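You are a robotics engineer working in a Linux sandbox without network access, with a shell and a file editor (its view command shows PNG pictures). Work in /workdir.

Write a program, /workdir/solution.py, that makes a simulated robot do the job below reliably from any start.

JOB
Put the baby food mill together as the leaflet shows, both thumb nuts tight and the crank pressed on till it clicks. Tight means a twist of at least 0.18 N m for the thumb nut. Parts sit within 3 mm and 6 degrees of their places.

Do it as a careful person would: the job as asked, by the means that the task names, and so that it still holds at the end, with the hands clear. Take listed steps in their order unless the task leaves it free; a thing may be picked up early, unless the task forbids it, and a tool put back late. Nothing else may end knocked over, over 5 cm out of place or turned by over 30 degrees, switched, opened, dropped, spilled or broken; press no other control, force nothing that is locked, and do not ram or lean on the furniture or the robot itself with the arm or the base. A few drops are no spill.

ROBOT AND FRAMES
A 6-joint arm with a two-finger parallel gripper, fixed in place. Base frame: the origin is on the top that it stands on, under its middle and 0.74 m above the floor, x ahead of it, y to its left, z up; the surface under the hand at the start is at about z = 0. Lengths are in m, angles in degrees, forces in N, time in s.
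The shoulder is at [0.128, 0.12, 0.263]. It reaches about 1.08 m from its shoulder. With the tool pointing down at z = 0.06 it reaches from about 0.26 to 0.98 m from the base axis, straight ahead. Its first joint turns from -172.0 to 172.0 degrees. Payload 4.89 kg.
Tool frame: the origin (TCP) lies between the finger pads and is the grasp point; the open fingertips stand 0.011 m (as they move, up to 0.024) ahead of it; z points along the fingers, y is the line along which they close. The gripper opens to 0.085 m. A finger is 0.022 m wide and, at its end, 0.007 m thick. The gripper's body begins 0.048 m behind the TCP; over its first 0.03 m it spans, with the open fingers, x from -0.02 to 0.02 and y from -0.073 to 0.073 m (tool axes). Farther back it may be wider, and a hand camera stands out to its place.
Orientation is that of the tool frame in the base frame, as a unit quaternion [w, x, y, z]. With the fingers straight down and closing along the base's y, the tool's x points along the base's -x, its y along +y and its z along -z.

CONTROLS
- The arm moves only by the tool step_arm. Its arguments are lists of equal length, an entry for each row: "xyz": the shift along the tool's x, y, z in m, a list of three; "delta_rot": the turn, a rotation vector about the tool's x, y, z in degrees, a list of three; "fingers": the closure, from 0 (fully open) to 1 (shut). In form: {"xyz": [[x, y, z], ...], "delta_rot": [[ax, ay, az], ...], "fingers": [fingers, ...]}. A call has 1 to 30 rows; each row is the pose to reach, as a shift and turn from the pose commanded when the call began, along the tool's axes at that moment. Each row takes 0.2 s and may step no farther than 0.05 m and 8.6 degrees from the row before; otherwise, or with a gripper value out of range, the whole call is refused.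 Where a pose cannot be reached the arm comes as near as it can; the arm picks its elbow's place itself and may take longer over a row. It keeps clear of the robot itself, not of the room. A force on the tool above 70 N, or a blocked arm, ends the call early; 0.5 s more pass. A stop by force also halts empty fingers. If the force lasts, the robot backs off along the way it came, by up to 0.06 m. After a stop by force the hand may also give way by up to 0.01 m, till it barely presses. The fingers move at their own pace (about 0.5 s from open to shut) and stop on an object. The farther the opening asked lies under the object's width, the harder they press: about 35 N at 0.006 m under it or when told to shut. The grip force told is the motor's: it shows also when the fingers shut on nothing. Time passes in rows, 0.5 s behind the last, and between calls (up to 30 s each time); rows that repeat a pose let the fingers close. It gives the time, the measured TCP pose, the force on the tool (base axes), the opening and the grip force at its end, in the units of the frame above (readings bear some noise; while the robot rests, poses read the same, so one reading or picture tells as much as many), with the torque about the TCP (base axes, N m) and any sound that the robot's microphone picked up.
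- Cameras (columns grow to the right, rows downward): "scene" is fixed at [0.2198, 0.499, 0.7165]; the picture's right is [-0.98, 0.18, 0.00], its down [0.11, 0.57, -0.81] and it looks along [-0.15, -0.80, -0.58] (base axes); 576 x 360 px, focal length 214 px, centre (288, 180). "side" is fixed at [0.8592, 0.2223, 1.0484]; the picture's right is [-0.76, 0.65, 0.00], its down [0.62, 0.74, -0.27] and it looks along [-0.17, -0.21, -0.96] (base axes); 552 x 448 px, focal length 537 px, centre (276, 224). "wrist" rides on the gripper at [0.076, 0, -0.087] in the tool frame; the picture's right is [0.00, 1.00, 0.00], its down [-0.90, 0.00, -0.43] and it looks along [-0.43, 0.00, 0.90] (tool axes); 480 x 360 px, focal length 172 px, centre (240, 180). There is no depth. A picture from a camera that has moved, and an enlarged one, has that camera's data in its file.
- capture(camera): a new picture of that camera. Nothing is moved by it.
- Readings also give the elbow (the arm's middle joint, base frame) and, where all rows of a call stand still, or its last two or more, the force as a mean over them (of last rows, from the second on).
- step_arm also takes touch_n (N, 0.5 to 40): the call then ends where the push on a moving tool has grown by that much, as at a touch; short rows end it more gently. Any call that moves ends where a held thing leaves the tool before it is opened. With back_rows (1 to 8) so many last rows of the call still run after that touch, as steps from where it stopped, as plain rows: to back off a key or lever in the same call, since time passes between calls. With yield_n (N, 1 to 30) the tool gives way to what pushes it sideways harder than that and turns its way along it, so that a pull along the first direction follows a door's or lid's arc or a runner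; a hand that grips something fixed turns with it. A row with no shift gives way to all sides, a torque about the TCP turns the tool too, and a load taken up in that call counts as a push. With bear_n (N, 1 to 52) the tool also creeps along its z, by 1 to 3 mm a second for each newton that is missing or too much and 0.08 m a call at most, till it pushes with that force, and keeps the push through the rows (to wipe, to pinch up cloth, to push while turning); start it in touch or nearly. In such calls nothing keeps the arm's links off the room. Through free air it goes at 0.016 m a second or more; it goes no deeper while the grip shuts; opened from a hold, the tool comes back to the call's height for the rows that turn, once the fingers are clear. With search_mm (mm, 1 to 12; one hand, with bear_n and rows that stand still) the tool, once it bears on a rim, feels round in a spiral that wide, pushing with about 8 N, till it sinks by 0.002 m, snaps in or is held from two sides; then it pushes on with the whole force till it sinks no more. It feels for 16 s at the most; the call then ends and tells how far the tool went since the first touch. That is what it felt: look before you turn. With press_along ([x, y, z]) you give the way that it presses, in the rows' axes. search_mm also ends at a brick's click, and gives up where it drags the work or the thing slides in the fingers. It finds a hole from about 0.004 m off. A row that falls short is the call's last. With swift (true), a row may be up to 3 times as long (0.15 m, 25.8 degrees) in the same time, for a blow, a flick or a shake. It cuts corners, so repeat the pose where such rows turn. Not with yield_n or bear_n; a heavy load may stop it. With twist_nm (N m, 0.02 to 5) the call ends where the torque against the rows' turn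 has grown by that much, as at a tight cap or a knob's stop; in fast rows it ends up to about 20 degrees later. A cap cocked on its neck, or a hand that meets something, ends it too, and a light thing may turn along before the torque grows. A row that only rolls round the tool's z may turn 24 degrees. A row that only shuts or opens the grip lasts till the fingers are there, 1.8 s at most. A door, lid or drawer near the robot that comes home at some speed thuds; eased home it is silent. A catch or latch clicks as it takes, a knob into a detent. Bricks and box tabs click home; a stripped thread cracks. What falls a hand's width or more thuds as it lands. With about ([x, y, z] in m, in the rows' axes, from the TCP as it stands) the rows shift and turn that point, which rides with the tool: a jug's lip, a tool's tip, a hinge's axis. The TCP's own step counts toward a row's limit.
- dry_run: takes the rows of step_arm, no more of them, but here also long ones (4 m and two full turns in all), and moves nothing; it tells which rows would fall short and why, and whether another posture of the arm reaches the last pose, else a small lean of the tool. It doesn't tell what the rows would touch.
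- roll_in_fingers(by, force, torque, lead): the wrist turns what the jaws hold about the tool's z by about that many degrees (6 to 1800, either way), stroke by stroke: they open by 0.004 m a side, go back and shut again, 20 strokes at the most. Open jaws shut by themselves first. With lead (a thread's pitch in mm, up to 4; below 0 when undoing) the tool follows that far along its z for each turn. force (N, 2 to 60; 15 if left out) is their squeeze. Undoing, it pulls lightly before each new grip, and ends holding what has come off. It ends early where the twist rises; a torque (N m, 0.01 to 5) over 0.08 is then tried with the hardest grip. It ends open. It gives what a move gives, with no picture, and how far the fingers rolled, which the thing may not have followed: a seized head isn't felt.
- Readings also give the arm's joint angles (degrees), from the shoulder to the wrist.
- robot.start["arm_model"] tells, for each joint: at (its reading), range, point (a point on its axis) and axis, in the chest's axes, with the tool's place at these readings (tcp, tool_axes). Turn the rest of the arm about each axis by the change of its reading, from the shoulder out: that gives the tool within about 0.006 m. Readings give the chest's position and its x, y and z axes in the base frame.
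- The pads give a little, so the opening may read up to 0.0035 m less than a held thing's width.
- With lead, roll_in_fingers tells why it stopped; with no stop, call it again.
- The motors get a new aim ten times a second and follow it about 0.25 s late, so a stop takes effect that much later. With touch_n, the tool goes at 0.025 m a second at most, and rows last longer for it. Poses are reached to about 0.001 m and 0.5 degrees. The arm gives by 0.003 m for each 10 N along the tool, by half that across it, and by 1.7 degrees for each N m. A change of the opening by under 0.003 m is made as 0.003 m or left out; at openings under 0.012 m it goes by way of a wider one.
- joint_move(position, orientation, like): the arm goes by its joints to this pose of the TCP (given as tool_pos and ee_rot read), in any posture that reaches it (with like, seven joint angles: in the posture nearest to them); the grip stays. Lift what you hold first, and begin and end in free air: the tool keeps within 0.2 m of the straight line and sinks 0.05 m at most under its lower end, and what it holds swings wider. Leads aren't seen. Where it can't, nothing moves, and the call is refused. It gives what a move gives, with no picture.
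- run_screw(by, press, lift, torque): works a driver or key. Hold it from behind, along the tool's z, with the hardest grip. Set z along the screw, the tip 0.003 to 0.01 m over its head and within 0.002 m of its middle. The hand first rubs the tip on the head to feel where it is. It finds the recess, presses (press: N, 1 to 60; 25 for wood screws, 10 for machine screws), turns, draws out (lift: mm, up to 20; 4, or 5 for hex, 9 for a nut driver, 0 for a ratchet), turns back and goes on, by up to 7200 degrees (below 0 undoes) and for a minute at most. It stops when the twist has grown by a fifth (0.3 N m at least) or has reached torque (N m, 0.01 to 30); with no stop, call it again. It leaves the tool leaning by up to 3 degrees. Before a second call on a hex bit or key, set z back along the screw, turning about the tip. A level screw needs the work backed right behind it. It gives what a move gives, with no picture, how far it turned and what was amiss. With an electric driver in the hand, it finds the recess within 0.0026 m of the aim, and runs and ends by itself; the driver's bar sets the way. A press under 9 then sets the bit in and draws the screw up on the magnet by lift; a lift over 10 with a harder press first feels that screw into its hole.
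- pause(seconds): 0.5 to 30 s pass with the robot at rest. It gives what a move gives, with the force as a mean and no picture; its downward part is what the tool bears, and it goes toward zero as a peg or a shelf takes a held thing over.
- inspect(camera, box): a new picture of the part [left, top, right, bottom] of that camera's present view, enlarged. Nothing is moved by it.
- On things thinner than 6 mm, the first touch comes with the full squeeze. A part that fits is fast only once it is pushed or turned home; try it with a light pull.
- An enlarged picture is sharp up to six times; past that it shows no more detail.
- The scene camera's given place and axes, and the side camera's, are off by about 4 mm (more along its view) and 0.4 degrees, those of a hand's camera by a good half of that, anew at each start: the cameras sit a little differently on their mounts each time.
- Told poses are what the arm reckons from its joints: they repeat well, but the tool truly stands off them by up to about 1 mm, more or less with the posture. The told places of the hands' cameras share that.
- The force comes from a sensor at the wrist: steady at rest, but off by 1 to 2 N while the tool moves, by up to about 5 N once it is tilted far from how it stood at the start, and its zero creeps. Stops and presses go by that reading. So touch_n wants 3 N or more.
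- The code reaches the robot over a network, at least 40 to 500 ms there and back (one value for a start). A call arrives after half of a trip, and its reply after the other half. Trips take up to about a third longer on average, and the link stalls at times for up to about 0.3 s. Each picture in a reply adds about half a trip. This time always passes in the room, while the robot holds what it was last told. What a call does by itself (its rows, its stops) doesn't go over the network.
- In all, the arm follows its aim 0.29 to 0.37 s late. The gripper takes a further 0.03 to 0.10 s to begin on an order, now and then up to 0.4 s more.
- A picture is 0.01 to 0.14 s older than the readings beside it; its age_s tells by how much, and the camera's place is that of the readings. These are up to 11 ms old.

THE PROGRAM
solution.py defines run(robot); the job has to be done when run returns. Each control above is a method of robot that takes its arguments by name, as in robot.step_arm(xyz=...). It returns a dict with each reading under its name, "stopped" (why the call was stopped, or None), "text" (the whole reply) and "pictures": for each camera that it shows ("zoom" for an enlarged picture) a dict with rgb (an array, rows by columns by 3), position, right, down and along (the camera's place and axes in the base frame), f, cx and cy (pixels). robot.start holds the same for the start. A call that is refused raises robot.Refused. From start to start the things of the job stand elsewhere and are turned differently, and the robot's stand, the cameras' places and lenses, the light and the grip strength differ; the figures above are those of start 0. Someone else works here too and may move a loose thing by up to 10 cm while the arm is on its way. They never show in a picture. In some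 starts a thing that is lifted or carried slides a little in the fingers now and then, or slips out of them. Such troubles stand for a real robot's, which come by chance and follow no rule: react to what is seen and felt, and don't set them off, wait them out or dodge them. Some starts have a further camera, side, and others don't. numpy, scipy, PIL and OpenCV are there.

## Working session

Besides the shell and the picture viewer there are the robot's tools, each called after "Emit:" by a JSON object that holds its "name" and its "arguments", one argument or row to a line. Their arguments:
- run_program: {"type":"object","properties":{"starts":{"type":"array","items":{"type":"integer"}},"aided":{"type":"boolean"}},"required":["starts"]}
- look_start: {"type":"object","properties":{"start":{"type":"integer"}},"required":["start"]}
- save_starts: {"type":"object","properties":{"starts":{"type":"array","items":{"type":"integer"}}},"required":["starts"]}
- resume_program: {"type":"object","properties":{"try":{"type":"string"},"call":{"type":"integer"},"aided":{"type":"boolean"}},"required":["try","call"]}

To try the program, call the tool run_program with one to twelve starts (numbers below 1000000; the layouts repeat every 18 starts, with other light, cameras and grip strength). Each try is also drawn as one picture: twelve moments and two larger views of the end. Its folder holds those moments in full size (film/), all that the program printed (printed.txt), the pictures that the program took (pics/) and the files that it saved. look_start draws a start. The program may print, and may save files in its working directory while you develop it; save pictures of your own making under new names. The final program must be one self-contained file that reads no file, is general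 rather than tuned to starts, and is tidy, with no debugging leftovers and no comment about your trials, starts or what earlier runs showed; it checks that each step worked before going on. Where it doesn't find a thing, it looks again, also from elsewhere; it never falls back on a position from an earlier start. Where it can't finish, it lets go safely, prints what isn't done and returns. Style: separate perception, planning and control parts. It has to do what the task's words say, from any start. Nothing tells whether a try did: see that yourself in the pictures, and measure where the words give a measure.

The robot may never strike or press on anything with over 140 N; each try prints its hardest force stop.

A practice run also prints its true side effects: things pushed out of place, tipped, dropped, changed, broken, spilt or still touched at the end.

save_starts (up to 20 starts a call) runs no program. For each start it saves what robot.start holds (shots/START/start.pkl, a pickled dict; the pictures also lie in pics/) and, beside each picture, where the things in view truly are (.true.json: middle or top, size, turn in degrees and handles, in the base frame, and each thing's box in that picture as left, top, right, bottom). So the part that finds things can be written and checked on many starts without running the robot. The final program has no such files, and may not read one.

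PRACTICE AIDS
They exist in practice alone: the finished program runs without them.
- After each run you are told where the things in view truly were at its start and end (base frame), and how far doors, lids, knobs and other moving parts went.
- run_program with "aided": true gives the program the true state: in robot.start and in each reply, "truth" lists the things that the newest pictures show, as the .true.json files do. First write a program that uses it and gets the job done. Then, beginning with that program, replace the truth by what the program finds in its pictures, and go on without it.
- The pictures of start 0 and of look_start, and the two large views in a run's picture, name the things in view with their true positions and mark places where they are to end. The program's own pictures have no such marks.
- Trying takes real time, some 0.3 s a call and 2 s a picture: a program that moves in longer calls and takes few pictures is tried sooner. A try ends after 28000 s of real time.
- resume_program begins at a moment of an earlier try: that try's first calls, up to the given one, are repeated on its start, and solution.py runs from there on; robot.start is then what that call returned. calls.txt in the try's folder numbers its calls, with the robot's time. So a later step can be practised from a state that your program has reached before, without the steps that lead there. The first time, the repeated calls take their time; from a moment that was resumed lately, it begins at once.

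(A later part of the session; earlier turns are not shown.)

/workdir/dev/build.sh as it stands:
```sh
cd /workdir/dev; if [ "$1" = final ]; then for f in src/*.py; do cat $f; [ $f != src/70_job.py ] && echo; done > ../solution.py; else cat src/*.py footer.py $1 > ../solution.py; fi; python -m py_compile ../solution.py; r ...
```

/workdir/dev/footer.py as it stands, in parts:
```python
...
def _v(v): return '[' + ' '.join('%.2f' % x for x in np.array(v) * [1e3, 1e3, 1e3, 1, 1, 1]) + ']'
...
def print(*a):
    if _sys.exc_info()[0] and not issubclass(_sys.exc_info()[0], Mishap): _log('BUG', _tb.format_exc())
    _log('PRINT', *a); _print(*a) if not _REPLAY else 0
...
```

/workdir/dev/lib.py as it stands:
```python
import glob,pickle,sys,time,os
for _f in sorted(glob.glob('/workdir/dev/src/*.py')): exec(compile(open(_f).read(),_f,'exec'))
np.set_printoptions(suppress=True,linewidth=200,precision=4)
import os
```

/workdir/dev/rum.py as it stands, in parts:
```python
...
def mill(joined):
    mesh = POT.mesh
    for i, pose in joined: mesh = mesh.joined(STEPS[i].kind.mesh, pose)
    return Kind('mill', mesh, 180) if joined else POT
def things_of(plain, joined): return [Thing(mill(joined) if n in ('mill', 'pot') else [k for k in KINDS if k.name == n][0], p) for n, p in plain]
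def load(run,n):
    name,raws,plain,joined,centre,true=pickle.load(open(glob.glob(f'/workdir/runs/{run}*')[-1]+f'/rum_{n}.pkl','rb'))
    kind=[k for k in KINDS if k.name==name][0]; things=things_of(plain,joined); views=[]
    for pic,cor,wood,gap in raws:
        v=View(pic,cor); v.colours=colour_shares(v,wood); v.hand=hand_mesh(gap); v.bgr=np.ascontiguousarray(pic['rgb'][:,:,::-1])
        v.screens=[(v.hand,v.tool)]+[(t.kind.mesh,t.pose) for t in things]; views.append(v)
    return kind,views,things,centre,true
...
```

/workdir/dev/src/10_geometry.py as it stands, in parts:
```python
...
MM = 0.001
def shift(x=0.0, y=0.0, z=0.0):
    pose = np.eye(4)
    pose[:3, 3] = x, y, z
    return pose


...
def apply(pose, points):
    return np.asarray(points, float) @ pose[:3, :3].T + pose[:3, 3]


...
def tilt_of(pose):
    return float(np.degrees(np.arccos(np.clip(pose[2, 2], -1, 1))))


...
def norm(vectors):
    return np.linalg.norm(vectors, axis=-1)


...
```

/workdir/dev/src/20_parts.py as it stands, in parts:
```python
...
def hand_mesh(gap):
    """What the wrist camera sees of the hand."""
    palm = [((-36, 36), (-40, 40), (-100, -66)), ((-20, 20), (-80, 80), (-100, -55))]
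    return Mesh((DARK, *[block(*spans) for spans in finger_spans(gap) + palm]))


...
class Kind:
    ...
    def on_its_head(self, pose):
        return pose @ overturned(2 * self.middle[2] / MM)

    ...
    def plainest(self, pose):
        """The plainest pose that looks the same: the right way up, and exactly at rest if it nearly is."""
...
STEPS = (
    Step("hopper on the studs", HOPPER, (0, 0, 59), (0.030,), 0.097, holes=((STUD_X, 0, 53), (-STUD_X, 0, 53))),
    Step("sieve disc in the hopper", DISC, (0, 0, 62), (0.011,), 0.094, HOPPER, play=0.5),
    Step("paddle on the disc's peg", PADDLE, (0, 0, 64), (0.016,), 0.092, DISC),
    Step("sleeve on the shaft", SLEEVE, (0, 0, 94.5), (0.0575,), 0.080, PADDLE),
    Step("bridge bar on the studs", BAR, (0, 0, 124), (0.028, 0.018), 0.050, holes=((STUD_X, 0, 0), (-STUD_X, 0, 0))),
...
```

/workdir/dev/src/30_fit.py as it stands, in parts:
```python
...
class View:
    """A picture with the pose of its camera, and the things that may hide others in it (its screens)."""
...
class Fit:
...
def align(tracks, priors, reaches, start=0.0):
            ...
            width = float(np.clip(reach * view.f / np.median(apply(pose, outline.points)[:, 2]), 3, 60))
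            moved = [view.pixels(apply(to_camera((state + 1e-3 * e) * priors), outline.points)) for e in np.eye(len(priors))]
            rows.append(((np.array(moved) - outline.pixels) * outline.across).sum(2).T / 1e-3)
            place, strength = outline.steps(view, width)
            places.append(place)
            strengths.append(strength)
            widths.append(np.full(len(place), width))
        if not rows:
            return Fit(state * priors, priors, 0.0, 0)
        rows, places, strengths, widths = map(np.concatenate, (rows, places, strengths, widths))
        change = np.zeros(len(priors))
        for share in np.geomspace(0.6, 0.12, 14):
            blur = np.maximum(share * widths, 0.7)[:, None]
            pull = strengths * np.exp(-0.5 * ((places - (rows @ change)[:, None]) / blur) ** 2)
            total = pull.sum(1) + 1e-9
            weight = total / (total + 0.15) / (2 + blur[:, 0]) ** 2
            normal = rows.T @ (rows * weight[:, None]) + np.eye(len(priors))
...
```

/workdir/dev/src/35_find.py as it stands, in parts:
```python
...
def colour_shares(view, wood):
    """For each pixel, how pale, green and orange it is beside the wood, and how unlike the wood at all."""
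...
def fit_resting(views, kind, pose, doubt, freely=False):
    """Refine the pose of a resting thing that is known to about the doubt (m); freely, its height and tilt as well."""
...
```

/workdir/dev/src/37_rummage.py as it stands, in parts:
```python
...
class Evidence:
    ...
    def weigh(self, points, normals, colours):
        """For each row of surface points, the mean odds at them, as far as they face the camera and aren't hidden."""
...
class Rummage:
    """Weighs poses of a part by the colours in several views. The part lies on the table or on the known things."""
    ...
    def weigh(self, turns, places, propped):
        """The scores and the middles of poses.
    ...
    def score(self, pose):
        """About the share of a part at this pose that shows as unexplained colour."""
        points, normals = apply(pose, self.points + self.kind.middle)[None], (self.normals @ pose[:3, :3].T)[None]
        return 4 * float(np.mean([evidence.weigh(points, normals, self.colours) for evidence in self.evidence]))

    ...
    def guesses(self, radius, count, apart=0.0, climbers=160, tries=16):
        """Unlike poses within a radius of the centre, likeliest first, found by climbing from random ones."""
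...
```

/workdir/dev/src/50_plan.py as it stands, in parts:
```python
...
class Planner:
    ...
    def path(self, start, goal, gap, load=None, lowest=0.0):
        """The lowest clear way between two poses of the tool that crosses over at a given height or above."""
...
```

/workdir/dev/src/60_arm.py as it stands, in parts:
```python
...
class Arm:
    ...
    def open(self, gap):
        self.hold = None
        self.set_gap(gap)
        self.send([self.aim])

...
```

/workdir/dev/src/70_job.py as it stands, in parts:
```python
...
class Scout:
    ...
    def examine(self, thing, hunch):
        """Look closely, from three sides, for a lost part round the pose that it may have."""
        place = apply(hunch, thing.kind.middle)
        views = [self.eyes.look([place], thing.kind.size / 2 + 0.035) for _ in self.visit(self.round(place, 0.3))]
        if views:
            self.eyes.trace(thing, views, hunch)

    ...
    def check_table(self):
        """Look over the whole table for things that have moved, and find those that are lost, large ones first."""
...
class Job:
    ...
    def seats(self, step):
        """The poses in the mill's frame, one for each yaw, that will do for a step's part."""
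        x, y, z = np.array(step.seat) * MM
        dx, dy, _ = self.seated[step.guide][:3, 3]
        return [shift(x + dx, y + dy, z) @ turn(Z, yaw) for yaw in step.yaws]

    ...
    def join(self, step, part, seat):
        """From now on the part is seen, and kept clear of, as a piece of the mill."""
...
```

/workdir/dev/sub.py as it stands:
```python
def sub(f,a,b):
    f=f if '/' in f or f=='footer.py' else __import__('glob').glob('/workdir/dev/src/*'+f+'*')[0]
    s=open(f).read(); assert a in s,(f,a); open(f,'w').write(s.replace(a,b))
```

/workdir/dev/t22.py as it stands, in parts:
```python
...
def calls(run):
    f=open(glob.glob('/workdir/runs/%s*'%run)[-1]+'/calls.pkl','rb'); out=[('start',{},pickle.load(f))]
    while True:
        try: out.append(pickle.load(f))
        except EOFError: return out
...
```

```bash
cd /workdir/dev; cat o/t27a.txt o/t27b.txt | sort | grep -v "GOOD - |" | sed 's/_start//; s/sieve //; s/thumb //; s/GOOD//; s/BAD//' | cut -c1-130; echo; echo NOGOOD; cat o/t27a.txt o/t27b.txt | sort | grep "GOOD - |" | sed 's/_start//; s/sieve //; s/thumb //; s/GOOD - |//; s/BAD//' | cut -c1-90
```

```text
02310 113 paddle off 1 tt[0] |  m1.41 sup0.93 sc0.96 n751 e1 t0 #4 |  m0.86 sup0.42 sc0.88 n718 e8 t11 #6
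02310 165 sleeve off 1 tt[0] |  m0.60 sup0.27 sc0.66 n360 e3 t115 #3 |  m0.63 sup0.36 sc0.53 n313 e14 t84 #8
02310 215 bridge bar off 1 tt[0] |  m1.55 sup0.84 sc1.43 n744 e1 t2 #0 |  m1.23 sup0.58 sc1.30 n741 e15 t3 #5
02310 265 nut off 1 tt[0, 0] |  m1.31 sup0.83 sc0.97 n511 e1 t0 #8 |  -
02310 324 nut off 1 tt[0, 0] |  m1.28 sup0.79 sc0.97 n510 e1 t1 #11 |  -
02310 390 crank off 2 tt[90] |  m1.13 sup0.70 sc0.87 n861 e1 t89 #7 |  m0.76 sup0.43 sc0.65 n827 e17 t97 #10
02311 121 paddle off 1 tt[99] |  m1.44 sup0.90 sc1.10 n845 e1 t99 #0 |  m0.77 sup0.41 sc0.72 n850 e65 t87 #5
02311 196 sleeve off 1 tt[90] |  m1.52 sup0.95 sc1.14 n325 e1 t90 #3 |  m0.66 sup0.32 sc0.69 n350 e11 t64 #7
02311 260 bridge bar off 0 tt[0] |  m1.56 sup0.85 sc1.42 n749 e1 t1 #0 |  m1.29 sup0.64 sc1.29 n742 e11 t2 #2
02311 418 nut off 1 tt[0, 0] |  m1.33 sup0.85 sc0.96 n510 e0 t0 #13 |  -
02311 473 crank off 0 tt[0] |  m1.20 sup0.80 sc0.79 n882 e0 t0 #2 |  m0.66 sup0.32 sc0.67 n786 e9 t143 #5
0237 106 paddle off 1 tt[0] |  m1.39 sup0.95 sc0.89 n744 e1 t0 #6 |  m0.82 sup0.41 sc0.82 n692 e10 t12 #7
0237 150 sleeve off 1 tt[90] |  m1.51 sup0.93 sc1.16 n363 e1 t90 #1 |  m0.53 sup0.23 sc0.60 n381 e13 t53 #5
0237 332 nut off 2 tt[180, 0] |  m1.47 sup0.92 sc1.11 n613 e1 t179 #3 |  -
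0237 466 nut off 1 tt[0, 0] |  m1.30 sup0.83 sc0.93 n519 e1 t1 #13 |  -
0237 526 crank off 2 tt[0] |  m1.21 sup0.81 sc0.81 n882 e1 t0 #0 |  m0.61 sup0.31 sc0.61 n784 e12 t142 #4
02412 116 paddle off 1 tt[0] |  m1.36 sup0.90 sc0.93 n725 e1 t0 #5 |  m0.81 sup0.38 sc0.87 n717 e10 t13 #7
02412 161 sleeve off 2 tt[90] |  m1.42 sup0.84 sc1.16 n362 e1 t90 #0 |  -
02412 234 bridge bar off 1 tt[0] |  m1.64 sup0.92 sc1.43 n711 e1 t1 #0 |  m1.37 sup0.74 sc1.27 n706 e15 t1 #3
02412 303 nut off 1 tt[0, 0] |  m1.35 sup0.86 sc0.98 n516 e1 t0 #14 |  -
02412 373 nut off 1 tt[0, 0] |  m1.30 sup0.81 sc0.98 n515 e1 t0 #11 |  -
02412 472 crank off 3 tt[90] |  m1.15 sup0.71 sc0.87 n911 e1 t91 #0 |  m0.77 sup0.45 sc0.64 n886 e18 t98 #8
0242 127 paddle off 2 tt[99] |  m1.35 sup0.86 sc0.98 n811 e1 t99 #0 |  m0.71 sup0.37 sc0.68 n767 e65 t84 #4
0247 120 paddle off 2 tt[99] |  m1.48 sup0.94 sc1.08 n908 e1 t99 #0 |  m0.78 sup0.42 sc0.72 n802 e65 t89 #4
0247 190 sleeve off 2 tt[90] |  m1.51 sup0.95 sc1.12 n332 e1 t90 #1 |  -
0247 275 bridge bar off 1 tt[0] |  m1.60 sup0.89 sc1.41 n740 e1 t4 #0 |  m1.39 sup0.74 sc1.28 n748 e9 t8 #4
0247 292 bridge bar off 1 tt[180] |  m1.64 sup0.94 sc1.40 n739 e1 t1 #0 |  m1.38 sup0.75 sc1.26 n719 e14 t4 #5
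0247 345 nut off 1 tt[0, 0] |  m1.32 sup0.84 sc0.96 n521 e1 t1 #12 |  -
0247 410 nut off 1 tt[0, 0] |  m1.31 sup0.84 sc0.94 n520 e1 t1 #12 |  -
0247 466 crank off 1 tt[0] |  m1.22 sup0.82 sc0.81 n883 e1 t0 #0 |  m0.64 sup0.33 sc0.61 n710 e17 t158 #9
0252 380 nut off 1 tt[180, 0] |  m1.43 sup0.87 sc1.11 n610 e0 t179 #0 |  -
0260 105 hopper off 25 tt[20] |  m1.12 sup0.66 sc0.92 n1002 e2 t17 #3 |  m0.73 sup0.30 sc0.85 n832 e38 t119 #1
0260 137 hopper off 3 tt[20] |  m1.09 sup0.63 sc0.93 n997 e1 t18 #2 |  m0.72 sup0.27 sc0.91 n762 e34 t118 #0
0260 204 disc off 2 tt[0] |  m1.11 sup0.95 sc0.31 n495 e1 t0 #0 |  m0.87 sup0.80 sc0.13 n116 e50 t130 #9
0260 236 paddle off 86 tt[46] |  m0.59 sup0.54 sc0.11 n889 e1 t46 #1 |  m0.31 sup0.27 sc0.07 n768 e31 t21 #5
0260 243 paddle off 97 tt[46] |  m0.61 sup0.58 sc0.07 n641 e4 t57 #2 |  m0.39 sup0.36 sc0.05 n585 e87 t148 #9
0260 347 paddle off 69 tt[46] |  m0.96 sup0.88 sc0.16 n938 e1 t46 #0 |  m0.44 sup0.39 sc0.10 n798 e10 t51 #1
0260 76 hopper off 24 tt[12] |  m1.13 sup0.68 sc0.89 n1004 e3 t18 #1 |  m0.71 sup0.28 sc0.86 n867 e33 t123 #5
02616 105 hopper off 35 tt[20] |  m1.23 sup0.76 sc0.93 n1003 e2 t18 #5 |  m0.77 sup0.30 sc0.94 n755 e33 t115 #0
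02616 167 disc off 1 tt[0] |  m1.14 sup0.95 sc0.37 n536 e1 t0 #0 |  m1.13 sup0.97 sc0.32 n401 e16 t177 #1
02616 82 hopper off 8 tt[22] |  m1.13 sup0.65 sc0.94 n998 e1 t20 #4 |  m0.75 sup0.29 sc0.93 n740 e37 t107 #1
0265 96 hopper off 2 tt[7] |  m1.35 sup0.88 sc0.94 n987 e1 t7 #0 |  m0.74 sup0.31 sc0.87 n808 e36 t110 #3

NOGOOD
02311 319 nut off 156 tt[0, 0] |   m1.49 sup0.92 sc1.14 n601 e156 t179 #0
0237 214 bridge bar off 72 tt[0] |   m1.56 sup0.87 sc1.38 n743 e72 t9 #3
0237 262 nut off 84 tt[0, 0] |   m1.46 sup0.92 sc1.08 n616 e85 t180 #5
02516 68 hopper off 33 tt[0] |   m0.76 sup0.33 sc0.86 n859 e19 t141 #5
0260 250 paddle off 68 tt[46] |   m0.38 sup0.32 sc0.11 n878 e9 t47 #1
0260 269 paddle off 354 tt[46] |   m0.24 sup0.19 sc0.10 n267 e379 t39 #7
0260 276 paddle off 392 tt[46] |   m0.75 sup0.28 sc0.93 n559 e385 t81 #0
0260 279 paddle off 400 tt[46] |   m0.80 sup0.21 sc1.19 n223 e371 t69 #0
0260 312 paddle off 664 tt[46] |   m0.70 sup0.11 sc1.18 n530 e719 t87 #10
0260 316 paddle off 646 tt[46] |   m0.67 sup0.08 sc1.18 n527 e694 t104 #8
0260 323 paddle off 614 tt[46] |   m0.73 sup0.22 sc1.02 n739 e684 t100 #2
0260 340 paddle off 289 tt[46] |   m0.44 sup0.26 sc0.36 n497 e327 t84 #5
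0260 354 paddle off 95 tt[46] |   m0.35 sup0.32 sc0.06 n572 e74 t162 #5
0260 371 paddle off 354 tt[46] |   m0.66 sup0.63 sc0.07 n115 e400 t89 #5
0260 378 paddle off 384 tt[46] |   m0.51 sup0.12 sc0.78 n504 e384 t80 #8
0260 385 paddle off 311 tt[46] |   m0.41 sup0.22 sc0.40 n489 e353 t66 #8
0260 420 paddle off 670 tt[46] |   m0.69 sup0.11 sc1.18 n552 e716 t113 #11
0260 424 paddle off 644 tt[46] |   m0.67 sup0.07 sc1.19 n481 e731 t80 #8
0260 431 paddle off 620 tt[46] |   m0.77 sup0.26 sc1.02 n779 e683 t93 #1
02616 195 paddle off 84 tt[0] |   m0.48 sup0.46 sc0.03 n506 e81 t149 #2
02616 202 paddle off 88 tt[0] |   m0.28 sup0.26 sc0.06 n454 e76 t60 #1
02616 276 paddle off 74 tt[0] |   m0.48 sup0.48 sc0.01 n162 e82 t138 #10
02616 283 paddle off 108 tt[0] |   m0.21 sup0.18 sc0.06 n397 e94 t3 #4
02616 290 paddle off 91 tt[0] |   m0.37 sup0.34 sc0.06 n266 e73 t66 #0
02616 312 paddle off 90 tt[0] |   m0.43 sup0.41 sc0.03 n201 e84 t138 #0
02616 319 paddle off 109 tt[0] |   m0.26 sup0.23 sc0.06 n445 e99 t22 #4
02616 326 paddle off 101 tt[0] |   m0.23 sup0.20 sc0.06 n398 e94 t14 #0
0265 162 disc off 17 tt[78] |   m0.54 sup0.49 sc0.11 n237 e18 t54 #5
0265 169 disc off 47 tt[78] |   m0.45 sup0.42 sc0.07 n113 e25 t128 #0
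0265 193 disc off 356 tt[78] |   m1.09 sup0.20 sc1.77 n201 e322 t24 #10
0265 195 disc off 312 tt[78] |   m0.46 sup0.45 sc0.03 n49 e371 t74 #4
0265 202 disc off 331 tt[78] |   m0.56 sup0.32 sc0.48 n109 e364 t165 #3
0265 237 disc off 650 tt[78] |   m0.98 sup0.16 sc1.63 n674 e686 t17 #10
0265 244 disc off 618 tt[78] |   m0.90 sup0.24 sc1.32 n411 e689 t157 #6
0265 263 disc off 33 tt[78] |   m0.48 sup0.45 sc0.06 n150 e25 t125 #0
0265 270 disc off 75 tt[78] |   m0.49 sup0.43 sc0.12 n213 e23 t119 #0
0265 298 disc off 341 tt[78] |   m0.82 sup0.26 sc1.12 n405 e320 t162 #11
0265 305 disc off 337 tt[78] |   m0.62 sup0.27 sc0.71 n176 e362 t161 #2
0265 339 disc off 578 tt[78] |   m1.10 sup0.21 sc1.78 n203 e604 t28 #11
```

```bash
cd /workdir/dev; cat > t29.py <<'EOF'
from rum import *
class A: tool=np.eye(4); gap=.085
for run,n in [('023_start7','332'),('023_start7','466'),('025_start2','380'),('023_start11','319'),('024_start12','303'),('023_start10','265')]:
    kind,views,things,centre,true=load(run,n)
    R=Rummage(kind,views,things,centre); G=R.guesses(kind.size/2+.03,8); res=[]
    for g in G+[kind.on_its_head(g) for g in G[:3]]:
        p,f=fit_resting(views,kind,g,.004,True); res.append((f.support+R.score(p)/2,tilt_of(p)))
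    print(run,n,[x[2] for x in true],'up %.2f down %.2f'%(max([m for m,t in res if t<20],default=0),max([m for m,t in res if t>160],default=0)))
EOF
python t29.py; sed -n 1,161p footer.py | grep -n "trace\|examine\|_DROPS" | cut -c1-200
```

```text
023_start7 332 [180, 0] up 1.13 down 1.47
023_start7 466 [0, 0] up 1.30 down 1.05
025_start2 380 [180, 0] up 1.08 down 1.43
023_start11 319 [0, 0] up 1.10 down 1.49
024_start12 303 [0, 0] up 1.35 down 1.10
023_start10 265 [0, 0] up 1.31 down 1.02
4:import pickle as _pk, time as _tm, traceback as _tb, os as _os
59:_JOINED = []; _TRUTH = {}; _INJECT = [None]; _DROPS = {}; _STATE = None; _START = [None]; _JOB = [None]; _STEP = [0]
77:_wrap(Eyes, 'trace', lambda s, r, t, *a: '%s %s mid %s %s TRUE %s' % (t.kind.name, 'FOUND' if t in s.things else 'NOT FOUND', np.round(t.middle * 1e3), _p(t.pose), _true(t.kind)))
105:    if _DROPS.get(_STEP[0]):
106:        f = _DROPS[_STEP[0]].pop(0)
152:    if 'random' in _DROPS:
153:        g = np.random.default_rng(int(abs(_START[0]['tool_pos'][0] * 1e4)) + _DROPS['seed'])
154:        _DROPS.update({i: [g.uniform(*_DROPS['random'])] for i in _DROPS['steps']})
```

```bash
cd /workdir/dev; python - <<'EOF'
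from sub import sub
sub('rummage','''        odds = shares * (1 - 0.9 * expected) - 0.3 * (1 - shares) * lit
        self.odds = np.pad(odds * free, ((1, 1), (1, 1), (0, 0)))
''','''        worth = 1 - 0.9 * expected
        self.odds = np.pad((shares * worth - 0.3 * (1 - shares) * lit) * free, ((1, 1), (1, 1), (0, 0)))
        self.best_odds = np.pad(worth * lit * free, ((1, 1), (1, 1), (0, 0)))
''')
sub('rummage','''    def weigh(self, points, normals, colours):
        """For each row''','''    def weigh(self, odds, points, normals, colours):
        """For each row''')
sub('rummage','return (self.odds[rows, columns, colours] * facing','return (odds[rows, columns, colours] * facing')
sub('rummage','odds = [evidence.weigh(points, self.normals @ matrices, self.colours) for evidence in self.evidence]',
 'odds = [each.weigh(each.odds, points, self.normals @ matrices, self.colours) for each in self.evidence]')
sub('rummage','''        """About the share of a part at this pose that shows as unexplained colour."""
        points, normals = apply(pose, self.points + self.kind.middle)[None], (self.normals @ pose[:3, :3].T)[None]
        return 4 * float(np.mean([evidence.weigh(points, normals, self.colours) for evidence in self.evidence]))
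''','''        """About the share of a part at this pose that shows as unexplained colour, and the share that should."""
        points, normals = apply(pose, self.points + self.kind.middle)[None], (self.normals @ pose[:3, :3].T)[None]
        return 4 * np.mean([[each.weigh(odds, points, normals, self.colours)[0] for odds in (each.odds, each.best_odds)]
                            for each in self.evidence], axis=0)
''')
EOF
cat > t29.py <<'EOF'
from rum import *
class A: tool=np.eye(4); gap=.085
J=[('026_start5','162'),('026_start5','169'),('026_start5','263'),('026_start5','270'),('026_start0','204'),('026_start16','167'),('026_start0','347'),('026_start0','236'),('026_start0','371'),('026_start16','195'),('026_start16','276'),('026_start16','290'),('026_start0','105'),('023_start10','390'),('023_start7','466'),('024_start7','275')]
for run,n in J[int(sys.argv[1])::2]:
    kind,views,things,centre,true=load(run,n); m=[t for t in things if t.kind.name in('mill','pot')]
    R=Rummage(kind,views,things,centre); G=R.guesses(kind.size/2+.03,10); res=[]
    st=[s for s in STEPS if s.kind is kind][0]
    if m: G=[m[0].pose@shift(*np.array(st.seat)*MM)]+G
    for i,g in enumerate(G):
        p,f=fit_resting(views,kind,g,.004,True); s,b=R.score(p); err=min(norm(x[0]-apply(p,kind.middle)*1e3) for x in true)
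        res.append((f.support+s/2,f.support,s,b,s/max(b,1e-6),err,tilt_of(p),i))
    fm=lambda r:'m%.2f sup%.2f sc%.2f/%.2f=%.2f e%.0f t%.0f #%d'%r
    print(run,n,kind.name,'seat',fm(res[0]),'|',' | '.join(fm(r) for r in sorted(res)[::-1][:2]),flush=True)
EOF
python t29.py 0 > o/a.txt & python t29.py 1 > o/b.txt; wait; cat o/a.txt o/b.txt
```

```text
026_start5 162 sieve disc seat m0.33 sup0.35 sc-0.04/0.44=-0.09 e24 t5 #0 | m0.54 sup0.49 sc0.11/0.18=0.58 e18 t54 #6 | m0.54 sup0.50 sc0.06/0.09=0.67 e31 t127 #9
026_start5 263 sieve disc seat m0.39 sup0.43 sc-0.09/0.38=-0.24 e23 t4 #0 | m0.48 sup0.45 sc0.06/0.15=0.37 e25 t125 #1 | m0.42 sup0.39 sc0.07/0.13=0.53 e28 t121 #9
026_start0 204 sieve disc seat m1.11 sup0.95 sc0.31/0.50=0.62 e1 t0 #0 | m1.11 sup0.95 sc0.31/0.50=0.62 e1 t0 #0 | m1.11 sup0.95 sc0.31/0.50=0.61 e1 t0 #1
026_start0 347 paddle seat m0.37 sup0.35 sc0.03/0.12=0.26 e40 t2 #0 | m0.96 sup0.88 sc0.16/0.26=0.60 e1 t46 #1 | m0.44 sup0.39 sc0.10/0.23=0.43 e10 t51 #2
026_start0 371 paddle seat m0.00 sup0.00 sc0.00/0.00=0.00 e38 t0 #0 | m0.66 sup0.63 sc0.07/0.14=0.52 e400 t89 #6 | m0.46 sup0.41 sc0.09/0.14=0.67 e373 t13 #4
026_start16 276 paddle seat m0.90 sup0.89 sc0.03/0.11=0.23 e1 t0 #0 | m0.90 sup0.89 sc0.03/0.11=0.23 e1 t0 #0 | m0.40 sup0.38 sc0.03/0.04=0.73 e78 t139 #7
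026_start0 105 hopper seat m0.71 sup0.33 sc0.77/0.93=0.82 e24 t4 #0 | m1.12 sup0.66 sc0.92/0.95=0.96 e2 t17 #4 | m1.09 sup0.66 sc0.86/0.93=0.92 e4 t11 #7
023_start7 466 thumb nut seat m0.00 sup0.00 sc0.00/0.00=0.00 e5 t0 #0 | m1.29 sup0.83 sc0.93/0.97=0.95 e1 t1 #8 | m1.28 sup0.81 sc0.94/0.98=0.96 e1 t1 #9
026_start5 169 sieve disc seat m0.41 sup0.43 sc-0.03/0.34=-0.08 e22 t9 #0 | m0.45 sup0.42 sc0.07/0.15=0.45 e25 t128 #1 | m0.44 sup0.38 sc0.12/0.20=0.60 e14 t53 #4
026_start5 270 sieve disc seat m0.40 sup0.39 sc0.02/0.26=0.07 e24 t2 #0 | m0.49 sup0.43 sc0.12/0.18=0.71 e23 t119 #1 | m0.46 sup0.41 sc0.10/0.15=0.67 e18 t114 #6
026_start16 167 sieve disc seat m1.16 sup0.96 sc0.39/0.52=0.75 e1 t0 #0 | m1.16 sup0.96 sc0.39/0.52=0.75 e1 t0 #0 | m1.14 sup0.95 sc0.37/0.50=0.74 e1 t0 #1
026_start0 236 paddle seat m0.32 sup0.30 sc0.04/0.11=0.35 e40 t1 #0 | m0.59 sup0.54 sc0.11/0.24=0.47 e1 t46 #2 | m0.59 sup0.53 sc0.11/0.19=0.56 e1 t46 #1
026_start16 195 paddle seat m0.88 sup0.87 sc0.01/0.11=0.13 e1 t0 #0 | m0.88 sup0.87 sc0.01/0.11=0.13 e1 t0 #0 | m0.48 sup0.46 sc0.03/0.06=0.45 e81 t149 #3
026_start16 290 paddle seat m0.88 sup0.89 sc-0.02/0.09=-0.23 e1 t0 #0 | m0.88 sup0.89 sc-0.02/0.09=-0.23 e1 t0 #0 | m0.37 sup0.34 sc0.06/0.06=0.93 e73 t66 #1
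023_start10 390 crank seat m0.00 sup0.00 sc0.00/0.00=0.00 e222 t0 #0 | m1.13 sup0.70 sc0.87/0.91=0.95 e1 t89 #8 | m1.12 sup0.68 sc0.87/0.91=0.96 e1 t91 #1
024_start7 275 bridge bar seat m0.00 sup0.00 sc0.00/0.00=0.00 e359 t0 #0 | m1.60 sup0.89 sc1.41/1.53=0.92 e1 t4 #1 | m1.59 sup0.89 sc1.40/1.55=0.91 e1 t6 #2
```

```bash
cd /workdir/dev; python - <<'EOF'
from sub import sub
sub('rummage','''        worth = 1 - 0.9 * expected
        self.odds = np.pad((shares * worth - 0.3 * (1 - shares) * lit) * free, ((1, 1), (1, 1), (0, 0)))
        self.best_odds = np.pad(worth * lit * free, ((1, 1), (1, 1), (0, 0)))
''','''        odds = shares * (1 - 0.9 * expected) - 0.3 * (1 - shares) * lit
        self.odds = np.pad(odds * free, ((1, 1), (1, 1), (0, 0)))
''')
sub('rummage','''    def weigh(self, odds, points, normals, colours):
        """For each row''','''    def weigh(self, points, normals, colours):
        """For each row''')
sub('rummage','''        return (odds[rows, columns, colours] * facing * (seen[:, :, 2] < self.depth[rows, columns] + 0.006)).mean(1)''',
'''        shown = seen[:, :, 2] < self.depth[rows, columns] + 0.006
        return (self.odds[rows, columns, colours] * facing * shown).mean(1)''')
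sub('rummage','odds = [each.weigh(each.odds, points, self.normals @ matrices, self.colours) for each in self.evidence]',
'odds = [evidence.weigh(points, self.normals @ matrices, self.colours) for evidence in self.evidence]')
sub('rummage','''        """About the share of a part at this pose that shows as unexplained colour, and the share that should."""
        points, normals = apply(pose, self.points + self.kind.middle)[None], (self.normals @ pose[:3, :3].T)[None]
        return 4 * np.mean([[each.weigh(odds, points, normals, self.colours)[0] for odds in (each.odds, each.best_odds)]
                            for each in self.evidence], axis=0)
''','''        """About the share of a part at this pose that shows as unexplained colour."""
        points, normals = apply(pose, self.points + self.kind.middle)[None], (self.normals @ pose[:3, :3].T)[None]
        return 4 * float(np.mean([evidence.weigh(points, normals, self.colours) for evidence in self.evidence]))
''')
EOF
head -20 t22.py; sed -n 40,161p footer.py | cut -c1-230
```

```text
from lib import *
def calls(run):
    f=open(glob.glob('/workdir/runs/%s*'%run)[-1]+'/calls.pkl','rb'); out=[('start',{},pickle.load(f))]
    while True:
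        try: out.append(pickle.load(f))
        except EOFError: return out
def wides(run,most=60):
    V=[]
    for n,k,r in calls(run)[:most]:
        if n=='capture':
            p=r['pictures']['wrist']; v=View(p,np.eye(4)); w=wood_chroma(v); v.colours=colour_shares(v,w if w is not None else np.array([.22,.35])); v.bgr=np.ascontiguousarray(p['rgb'][:,:,::-1]); v.hand=hand_mesh(.085); V.append(v)
    return V
if __name__=='__main__':
    rows=[]
    for run in sys.argv[1:]:
        V=wides(run)[:4]; 
        while len(V)<4: V.append(V[-1])
        rows.append(np.hstack([v.bgr for v in V])); rows.append(np.hstack([cv2.cvtColor(np.uint8(255*v.colours[:,:,3]),cv2.COLOR_GRAY2BGR) for v in V]))
    cv2.imwrite('a.png',cv2.resize(np.vstack(rows),None,fx=.8,fy=.8,interpolation=cv2.INTER_AREA))
        if msg: _log(name, msg, '(%.1fs cpu)' % (_tm.process_time() - t0))
        return r
    setattr(cls, name, new)
_like = likeness
_LAST = [None]
def likeness(view, kind, pose):
    _LAST[0] = _like(view, kind, pose); return _LAST[0]
_wrap(Eyes, 'identify', lambda s, r, kind, *a, **k: '%s like %.2f shown %.2f %s' % (kind.name, *_LAST[0], 'ok' if r[0] else 'REJECTED'))
_wrap(Eyes, 'calibrate', lambda s, r, *a: '%s %s' % (r, _v([*s.correction[:3, 3], *rotation_vector(s.correction)])))
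_wrap(Eyes, 'lose', lambda s, r, t: t.kind.name)
_wrap(Job, 'inspect', lambda s, r, step, part, seat: '%s %s misfit %.2f' % (step.kind.name, _p(inverse(s.mill.pose) @ part.pose), s.misfit(step, seat, part.pose)))
_wrap(Job, 'lower', lambda s, r, step, seat: '%s %s %s' % (step.kind.name, r, _p(inverse(s.mill.pose) @ s.arm.tool @ s.eyes.held.pose)))
_wrap(Arm, 'settle', lambda s, r, goal, pts: 'err %s' % np.round((apply(s.tool, pts) - apply(goal, pts))[:, :2].ravel() * 1e3, 2))
_wrap(Eyes, 'fit_held', lambda s, r, *a, **k: '%s %s' % (r, _p(s.held.pose)))
_wrap(Planner, 'transfer', lambda s, r, thing, *a: '%s NO WAY' % thing.kind.name if r is None else '%s t%.0f>t%.0f pick %s roll %.0f str %.3f -> %s roll %.0f final %s' % (thing.kind.name, tilt_of(r.start), tilt_of(r.goal), _p(r.st
_wrap(Planner, 'path', lambda s, r, start, goal, gap, load=None, *a: 'top %.2f n %d slack %.3f' % (max(p[2, 3] for p in r), len(r), min(s.slack(p, gap, load) for p in r[::2])))
_wrap(Arm, 'feel', lambda s, r, *a, **k: 'left %.1f F %s %s' % (r * 1e3, s.force, (s.stopped or '')[:60]))
_wrap(Arm, 'grip', lambda s, r, g: '%.1f -> %.1f F %s' % (g * 1e3, s.gap * 1e3, s.force))
_KINDS = (LEAFLET, POT, HOPPER, DISC, PADDLE, SLEEVE, BAR, NUT, CRANK)
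_JOINED = []; _TRUTH = {}; _INJECT = [None]; _DROPS = {}; _STATE = None; _START = [None]; _JOB = [None]; _STEP = [0]
def _plain(things): return [(t.kind.name, t.pose) for t in things]
def _mill(joined):
    mesh = POT.mesh
    for i, pose in joined: mesh = mesh.joined(STEPS[i].kind.mesh, pose)
    return Kind('mill', mesh, 180) if joined else POT
def _things(plain, joined): return [Thing(_mill(joined) if n in ('mill', 'pot') else [k for k in _KINDS if k.name == n][0], p) for n, p in plain]
def _true(kind): return [(np.round(np.array(t['centre']) * 1e3), t.get('yaw'), t.get('tilt')) for t in _TRUTH.get(kind.name.split()[-1], [])]
_look = Eyes.look
def _lk(self, *a, **k):
    v = _look(self, *a, **k); v.raw += (self.wood, self.arm.gap); return v
Eyes.look = _lk
_rinit = Rummage.__init__
def _ri(self, kind, views, things, centre):
    _rinit(self, kind, views, things, centre); self.tag = 'rum_%d.pkl' % _CALLS[0]
    _pk.dump((kind.name, [v.raw for v in views], _plain(things), list(_JOINED), centre, _true(kind)), open(self.tag, 'wb'))
Rummage.__init__ = _ri
_wrap(Rummage, 'guesses', lambda s, r, *a, **k: '%s %s ' % (s.kind.name, s.tag) + ' '.join('%s t%.0f %.2f' % (np.round(apply(p, s.kind.middle) * 1e3), tilt_of(p), s.score(p)) for p in r[:3]))
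_wrap(Eyes, 'trace', lambda s, r, t, *a: '%s %s mid %s %s TRUE %s' % (t.kind.name, 'FOUND' if t in s.things else 'NOT FOUND', np.round(t.middle * 1e3), _p(t.pose), _true(t.kind)))
_join = Job.join
def _jn(self, step, part, seat): _join(self, step, part, seat); _JOINED.append((STEPS.index(step), self.seated[step.kind]))
Job.join = _jn
_do = Job.do
def _d(self, step):
    _STEP[0] = k = STEPS.index(step); e = self.eyes
    if _STATE and k < _STATE[1]: return True
    _pk.dump((_CALLS[0], _START[0], e.correction, e.wood, _plain(e.things), _plain(e.lost), list(_JOINED), e.places, self.arm.aim, self.arm.closure), open('state_%d.pkl' % k, 'wb'))
    _log('STEP', k, step.name)
    return _do(self, step)
Job.do = _d
_survey = Scout.survey
def _sv(self, mill):
    if not _STATE: return _survey(self, mill)
    e = self.eyes
    _CALLS[0], _, e.correction, e.wood, things, lost, joined, e.places, aim, self.arm.closure = _pk.load(open('/workdir/runs/%s/state_%d.pkl' % _STATE, 'rb'))
    _JOINED[:] = joined; e.things, e.lost = _things(things, joined), _things(lost, joined)
    for i, t in enumerate(e.things):
        if t.kind.name in ('mill', 'pot'): mill.kind, mill.pose = t.kind, t.pose; e.things[i] = mill
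    for i, pose in joined: _JOB[0].seated[STEPS[i].kind] = pose
    self.arm.read(self.arm.robot._r.start); self.arm.aim = aim
Scout.survey = _sv
_jinit = Job.__init__
def _ji(self, robot): _jinit(self, robot); _JOB[0] = self
Job.__init__ = _ji
_insert = Job.insert
def _ins(self, step, seat):
    if _DROPS.get(_STEP[0]):
        f = _DROPS[_STEP[0]].pop(0)
        if f <= 1: _INJECT[0] = f
        else: _LATER[0] = f - 1
    return _insert(self, step, seat)
Job.insert = _ins
_LATER = [None]; _sight = Job.sight; _G = np.random.default_rng(5)
def _si(self, *a):
    _sight(self, *a)
    if _LATER[0] is not None: _INJECT[0], _LATER[0] = _LATER[0], None
Job.sight = _si
class _Spy:
    def __init__(s, r): s._r = r
    def __getattr__(s, n):
        a = getattr(s._r, n)
        if n == 'start' and _REPLAY: return _REPLAY[0][2]
        if n == 'start' and _STATE: return _START[0]
        if n in ('start', 'Refused'): return a
        def call(**k):
            _CALLS[0] += 1
            if _CALLS[0] < len(_REPLAY):
                assert _REPLAY[_CALLS[0]][0] == n, ('replay differs', _CALLS[0], n)
                r = _REPLAY[_CALLS[0]][2]
            elif n == 'step_arm' and _INJECT[0] is not None:
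                m = max(1, int(_INJECT[0] * len(k['xyz']))); _INJECT[0] = None
                k = {q: (w + w[-1:] * 3)[:min(30, m + 3)] for q, w in k.items()}
                d = _G.normal(0, .003, 3) * [1, 1, 0]; k['xyz'] = k['xyz'][:m - 1] + [(np.array(k['xyz'][m - 1]) + d).tolist()] * (len(k['xyz']) - m + 1); k['delta_rot'] = k['delta_rot'][:m - 1] + [k['delta_rot'][m - 1]] * (len(k[
                k['fingers'] = k['fingers'][:m] + [max(0, 1 - (_JOB[0].handler.width + 0.02) / FULL_GAP)] * (len(k['xyz']) - m)
                r = dict(a(**k)); r['stopped'] = 'INJECTED: the held thing left the tool'; _log('INJECTED at', r['tool_pos'])
            else: r = a(**k)
            seen = {}
            for t in r.get('truth') or []: seen.setdefault(t['name'].split()[-1], []).append(t)
            _TRUTH.update(seen)
            pass; _T[0] = r.get('t', _T[0])
            _pk.dump((n, k, r), open('calls.pkl', 'ab'))
            extra = [l for l in r['text'].split('\n') if n not in ('capture', 'inspect') and l.split(':')[0] not in ('t', 'tool_pos', 'ee_rot', 'contact_force', 'mean force', 'moment', 'finger_gap', 'grip_force', 'joint angles', '
            if extra or n == 'roll_in_fingers' or 'bear_n' in k or 'twist_nm' in k: _log('  >>', n, {q: w for q, w in k.items() if q not in ('xyz', 'delta_rot', 'fingers')}, r['tool_pos'], 'gap', r['finger_gap'], 'F', r['contact_f
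            return r
        return call
_print = print
import sys as _sys
def print(*a):
    if _sys.exc_info()[0] and not issubclass(_sys.exc_info()[0], Mishap): _log('BUG', _tb.format_exc())
    _log('PRINT', *a); _print(*a) if not _REPLAY else 0
_run = run
def run(robot):
    _START[0] = _pk.load(open('/workdir/runs/%s/state_%d.pkl' % _STATE, 'rb'))[1] if _STATE else dict(robot.start)
    if 'random' in _DROPS:
        g = np.random.default_rng(int(abs(_START[0]['tool_pos'][0] * 1e4)) + _DROPS['seed'])
        _DROPS.update({i: [g.uniform(*_DROPS['random'])] for i in _DROPS['steps']})
    if _RESUME:
        f = open('/workdir/runs/%s/calls.pkl' % _RESUME[0], 'rb'); _REPLAY.append(('start', {}, _pk.load(f)))
        for i in range(_RESUME[1]): _REPLAY.append(_pk.load(f))
    _pk.dump(_REPLAY[0][2] if _REPLAY else robot.start, open('calls.pkl', 'wb'))
    try: _run(_Spy(robot))
    except Exception: _log(_tb.format_exc()); _print(_tb.format_exc()[-200:])
    _log('END')
```

```bash
cd /workdir/dev; cat > t29.py <<'EOF'
from rum import *
from t22 import calls
for run in [['024_start7','023_start11'],['024_start12','026_start16']][int(sys.argv[1])]:
    C=calls(run)
    for k in (1,2,3,4,5,7):
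        f='/workdir/runs/%s/state_%d.pkl'%(run,k)
        if not os.path.exists(f): continue
        n,_,cor,wood,things,lost,joined,*_=pickle.load(open(f,'rb')); things=things_of(things,joined); views=[]
        for nm,kw,r in C[n-1:n+1]:
            if nm not in('inspect','capture'): continue
            v=View(list(r['pictures'].values())[0],cor); v.colours=colour_shares(v,wood); v.hand=hand_mesh(.04); v.screens=[(v.hand,v.tool)]+[(t.kind.mesh,t.pose) for t in things]; views.append(v)
        st=STEPS[k]; m=[t for t in things if t.kind.name=='mill'][0]; seat=m.pose@shift(*np.array(st.seat)*MM)
        R=Rummage(st.kind,views,things,apply(seat,st.kind.middle)); res=[]
        for i,g in enumerate([seat]+R.guesses(st.kind.size/2+.03,8)):
            p,f=fit_resting(views,st.kind,g,.004,True); res.append((f.support+R.score(p)/2,f.support,R.score(p),f.points,tilt_of(p),i))
        fm=lambda r:'m%.2f sup%.2f sc%.2f n%d t%.0f #%d'%r
        print(run,st.kind.name,len(views),'seat',fm(res[0]),'| best',fm(max(res)),flush=True)
EOF
python t29.py 0 > o/a.txt 2>&1 & python t29.py 1 > o/b.txt 2>&1; wait; cat o/a.txt o/b.txt
```

```text
024_start7 sieve disc 2 seat m0.63 sup0.65 sc-0.04 n171 t3 #0 | best m0.63 sup0.65 sc-0.04 n171 t3 #0
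024_start7 paddle 2 seat m0.47 sup0.43 sc0.08 n432 t2 #0 | best m0.47 sup0.43 sc0.08 n432 t2 #0
024_start7 sleeve 2 seat m0.37 sup0.46 sc-0.19 n184 t22 #0 | best m0.37 sup0.46 sc-0.19 n184 t22 #0
024_start7 bridge bar 2 seat m0.16 sup0.28 sc-0.24 n461 t1 #0 | best m0.36 sup0.34 sc0.04 n205 t43 #1
024_start7 thumb nut 2 seat m0.14 sup0.25 sc-0.21 n69 t8 #0 | best m0.54 sup0.52 sc0.03 n90 t87 #6
024_start7 crank 2 seat m0.12 sup0.19 sc-0.13 n296 t12 #0 | best m1.00 sup1.00 sc0.00 n6 t116 #4
023_start11 sieve disc 2 seat m0.69 sup0.69 sc-0.01 n206 t4 #0 | best m0.69 sup0.69 sc-0.01 n206 t4 #0
023_start11 paddle 2 seat m0.35 sup0.35 sc0.01 n365 t6 #0 | best m0.56 sup0.55 sc0.02 n86 t167 #3
023_start11 sleeve 2 seat m0.40 sup0.49 sc-0.19 n189 t14 #0 | best m0.40 sup0.49 sc-0.19 n189 t14 #0
023_start11 bridge bar 2 seat m0.22 sup0.29 sc-0.15 n487 t1 #0 | best m0.41 sup0.40 sc0.03 n265 t147 #3
023_start11 thumb nut 2 seat m0.17 sup0.29 sc-0.25 n89 t3 #0 | best m0.50 sup0.46 sc0.07 n95 t115 #5
023_start11 crank 2 seat m0.14 sup0.20 sc-0.11 n307 t10 #0 | best m0.72 sup0.69 sc0.05 n75 t135 #6
024_start12 sieve disc 2 seat m0.64 sup0.64 sc-0.02 n169 t1 #0 | best m0.71 sup0.52 sc0.38 n111 t55 #2
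024_start12 paddle 2 seat m0.39 sup0.36 sc0.06 n393 t3 #0 | best m0.49 sup0.44 sc0.09 n404 t29 #8
024_start12 sleeve 2 seat m0.32 sup0.43 sc-0.22 n193 t13 #0 | best m0.32 sup0.43 sc-0.22 n193 t13 #0
024_start12 bridge bar 2 seat m0.40 sup0.46 sc-0.12 n382 t3 #0 | best m0.50 sup0.50 sc0.01 n251 t40 #8
024_start12 thumb nut 2 seat m0.20 sup0.32 sc-0.24 n84 t10 #0 | best m0.20 sup0.32 sc-0.24 n84 t10 #0
024_start12 crank 2 seat m0.00 sup0.00 sc0.00 n0 t0 #0 | best m0.37 sup0.35 sc0.03 n126 t103 #8
026_start16 sieve disc 2 seat m0.66 sup0.67 sc-0.02 n191 t1 #0 | best m0.66 sup0.67 sc-0.02 n191 t1 #0
026_start16 paddle 1 seat m0.61 sup0.57 sc0.07 n250 t4 #0 | best m0.61 sup0.57 sc0.07 n250 t4 #0
```

```bash
cd /workdir/dev; python - <<'EOF'
from sub import sub
sub('eyes','''        guesses = [hunch] + rummage.guesses(kind.size / 2 + 0.03, 8)
''','''        guesses = [hunch] + rummage.guesses(kind.size / 2 + 0.03, 10)
''')
sub('eyes','''            merit = fit.support + rummage.score(pose) / 2
            sunk = apply(pose, kind.cloud)[:, 2].min() < -0.003
            if fit.support > 0.5 and merit > max(best, 0.72) and not sunk:
''','''            merit = fit.support + rummage.score(pose) / 2 - tilt_of(kind.plainest(pose)) / 2000
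            sunk = apply(pose, kind.cloud)[:, 2].min() < -0.003
            if fit.support > 0.5 and fit.points > 50 * len(views) and merit > max(best, 0.79) and not sunk:
''')
sub('job','''                hunches = Rummage(thing.kind, views, self.eyes.things, place).guesses(radius, 3, apart=0.05)
                for hunch in itertools.takewhile(lambda _: thing in self.eyes.lost, hunches):
                    self.examine(thing, hunch)
''','''                for hunch in Rummage(thing.kind, views, self.eyes.things, place).guesses(radius, 3, apart=0.05):
                    if thing in self.eyes.lost and norm(self.eyes.places - hunch[:3, 3] * [1, 1, 0]).min() < 0.28:
                        self.examine(thing, hunch)
''')
sub('job','''    def attempt(self, step):
        self.scout.check_table()
''','''    def look_at_seat(self, step):
        """A part that was lost over its seat may have fallen onto it."""
        seat = self.mill.pose @ self.seats(step)[0]
        for part in list(self.eyes.lost):
            if part.kind is step.kind and norm((part.middle - seat[:3, 3])[:2]) < 0.06 and not self.scout.searches[part]:
                self.scout.examine(part, seat)

    def attempt(self, step):
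        self.look_at_seat(step)
        self.scout.check_table()
''')
sub('fit','''    return Fit(state * priors, spread * priors, support, count)


''','''    return Fit(state * priors, spread * priors, support, count)

''')
EOF
grep -n "spread" src/*.py footer.py | cut -c1-160; sed -n 1,40p footer.py | cut -c1-200; cat s.sh
```

```text
src/10_geometry.py:153:        """Points spread over the surface, with the triangles that they lie on."""
src/30_fit.py:140:    spread: np.ndarray
src/30_fit.py:152:    state, spread, support, count = start / priors, np.ones(len(priors)), 0.0, 0
src/30_fit.py:181:        spread = np.sqrt(np.diag(np.linalg.inv(normal)))
src/30_fit.py:182:    return Fit(state * priors, spread * priors, support, count)
footer.py:19:    _log('  fit#%d' % _N[0], _name(mesh), _p(new), 'd', _v(fit.values), 'sd', _v(fit.spread), 'sup %.2f n %d' % (fit.support, fit.points))


# ---------------- development aids (not part of the final program) ----------------
import pickle as _pk, time as _tm, traceback as _tb, os as _os
_REPLAY = []; _RESUME = None
_LOG = []; _N = [0]; _T = [0.0]; _CALLS = [0]
def _log(*a):
    with open('log.txt', 'a') as f: f.write('[%d %.0fs] ' % (_CALLS[0], _T[0]) + ' '.join(str(x) for x in a) + '\n')
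def _p(T): return '(%.1f %.1f %.1f | yaw %.1f tilt %.1f)' % (*(T[:3, 3] * 1e3), heading(T[:3, 0]), tilt_of(T))
def _v(v): return '[' + ' '.join('%.2f' % x for x in np.array(v) * [1e3, 1e3, 1e3, 1, 1, 1]) + ']'
def _name(mesh):
    for k in (LEAFLET, POT, HOPPER, DISC, PADDLE, SLEEVE, BAR, NUT, CRANK):
        if k.mesh is mesh: return k.name.split()[-1]
    return 'mill'
_refine = refine
def refine(mesh, pose, views, *a, **k):
    new, fit = _refine(mesh, pose, views, *a, **k)
    _N[0] += 1
    _log('  fit#%d' % _N[0], _name(mesh), _p(new), 'd', _v(fit.values), 'sd', _v(fit.spread), 'sup %.2f n %d' % (fit.support, fit.points))
    ims = []
    for v in views:
        im = v.bgr.copy()
        for q in Outline(mesh, inverse(v.pose) @ new, v, 700, 5).pixels: cv2.circle(im, tuple(np.round(q).astype(int)), 1, (255, 0, 0), -1)
        ims.append(im)
    _os.makedirs('fits', exist_ok=True); cv2.imwrite('fits/%03d_%s.jpg' % (_N[0], _name(mesh)), np.hstack(ims))
    return new, fit
_vinit = View.__init__
def _vi(self, picture, correction):
    _vinit(self, picture, correction); self.raw = (picture, correction); self.bgr = np.ascontiguousarray(np.asarray(picture['rgb'])[:, :, ::-1])
View.__init__ = _vi
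def _wrap(cls, name, fmt):
    if not hasattr(cls, name): return
    old = getattr(cls, name)
    def new(self, *a, **k):
        t0 = _tm.process_time()
        try: r = old(self, *a, **k)
        except Mishap as e: _log('MISHAP in', name, e); raise
        try: msg = fmt(self, r, *a, **k)
        except Exception as e: msg = 'LOGFAIL %r' % e
        if msg: _log(name, msg, '(%.1fs cpu)' % (_tm.process_time() - t0))
# s.sh run : events only
for d in /workdir/runs/$1*; do echo "== $d"; grep "PRINT\|END\|Error\|BUG\|  File\|lower.*False\|LOGFAIL\|\] lose\|final False\|NO WAY\|leant\|INJECTED at\|\] trace\|stopped.*force on the tool\|blocked\|out of reach" $d/log.txt | sed 's/ (.*\..s cpu)//; s/ {.*} / /; s/ gap .* M \[[^]]*\]//; s/array(//g' | grep -v "\] feel left" | sed 's/ pick (.*final/ final/' | cut -c1-${W:-200} | head -${N:-45}; done
```

```bash
cd /workdir/dev; python - <<'EOF'
from sub import sub
sub('fit','''    spread: np.ndarray
''','')
sub('fit','state, spread, support, count = start / priors, np.ones(len(priors)), 0.0, 0','state, support, count = start / priors, 0.0, 0')
sub('fit','''        spread = np.sqrt(np.diag(np.linalg.inv(normal)))
''','')
sub('fit','Fit(state * priors, priors, 0.0, 0)','Fit(state * priors, 0.0, 0)')
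sub('fit','Fit(state * priors, spread * priors, support, count)','Fit(state * priors, support, count)')
sub('footer.py',"'sd', _v(fit.spread), ","")
EOF
sh build.sh
```

```text
(no output)
```

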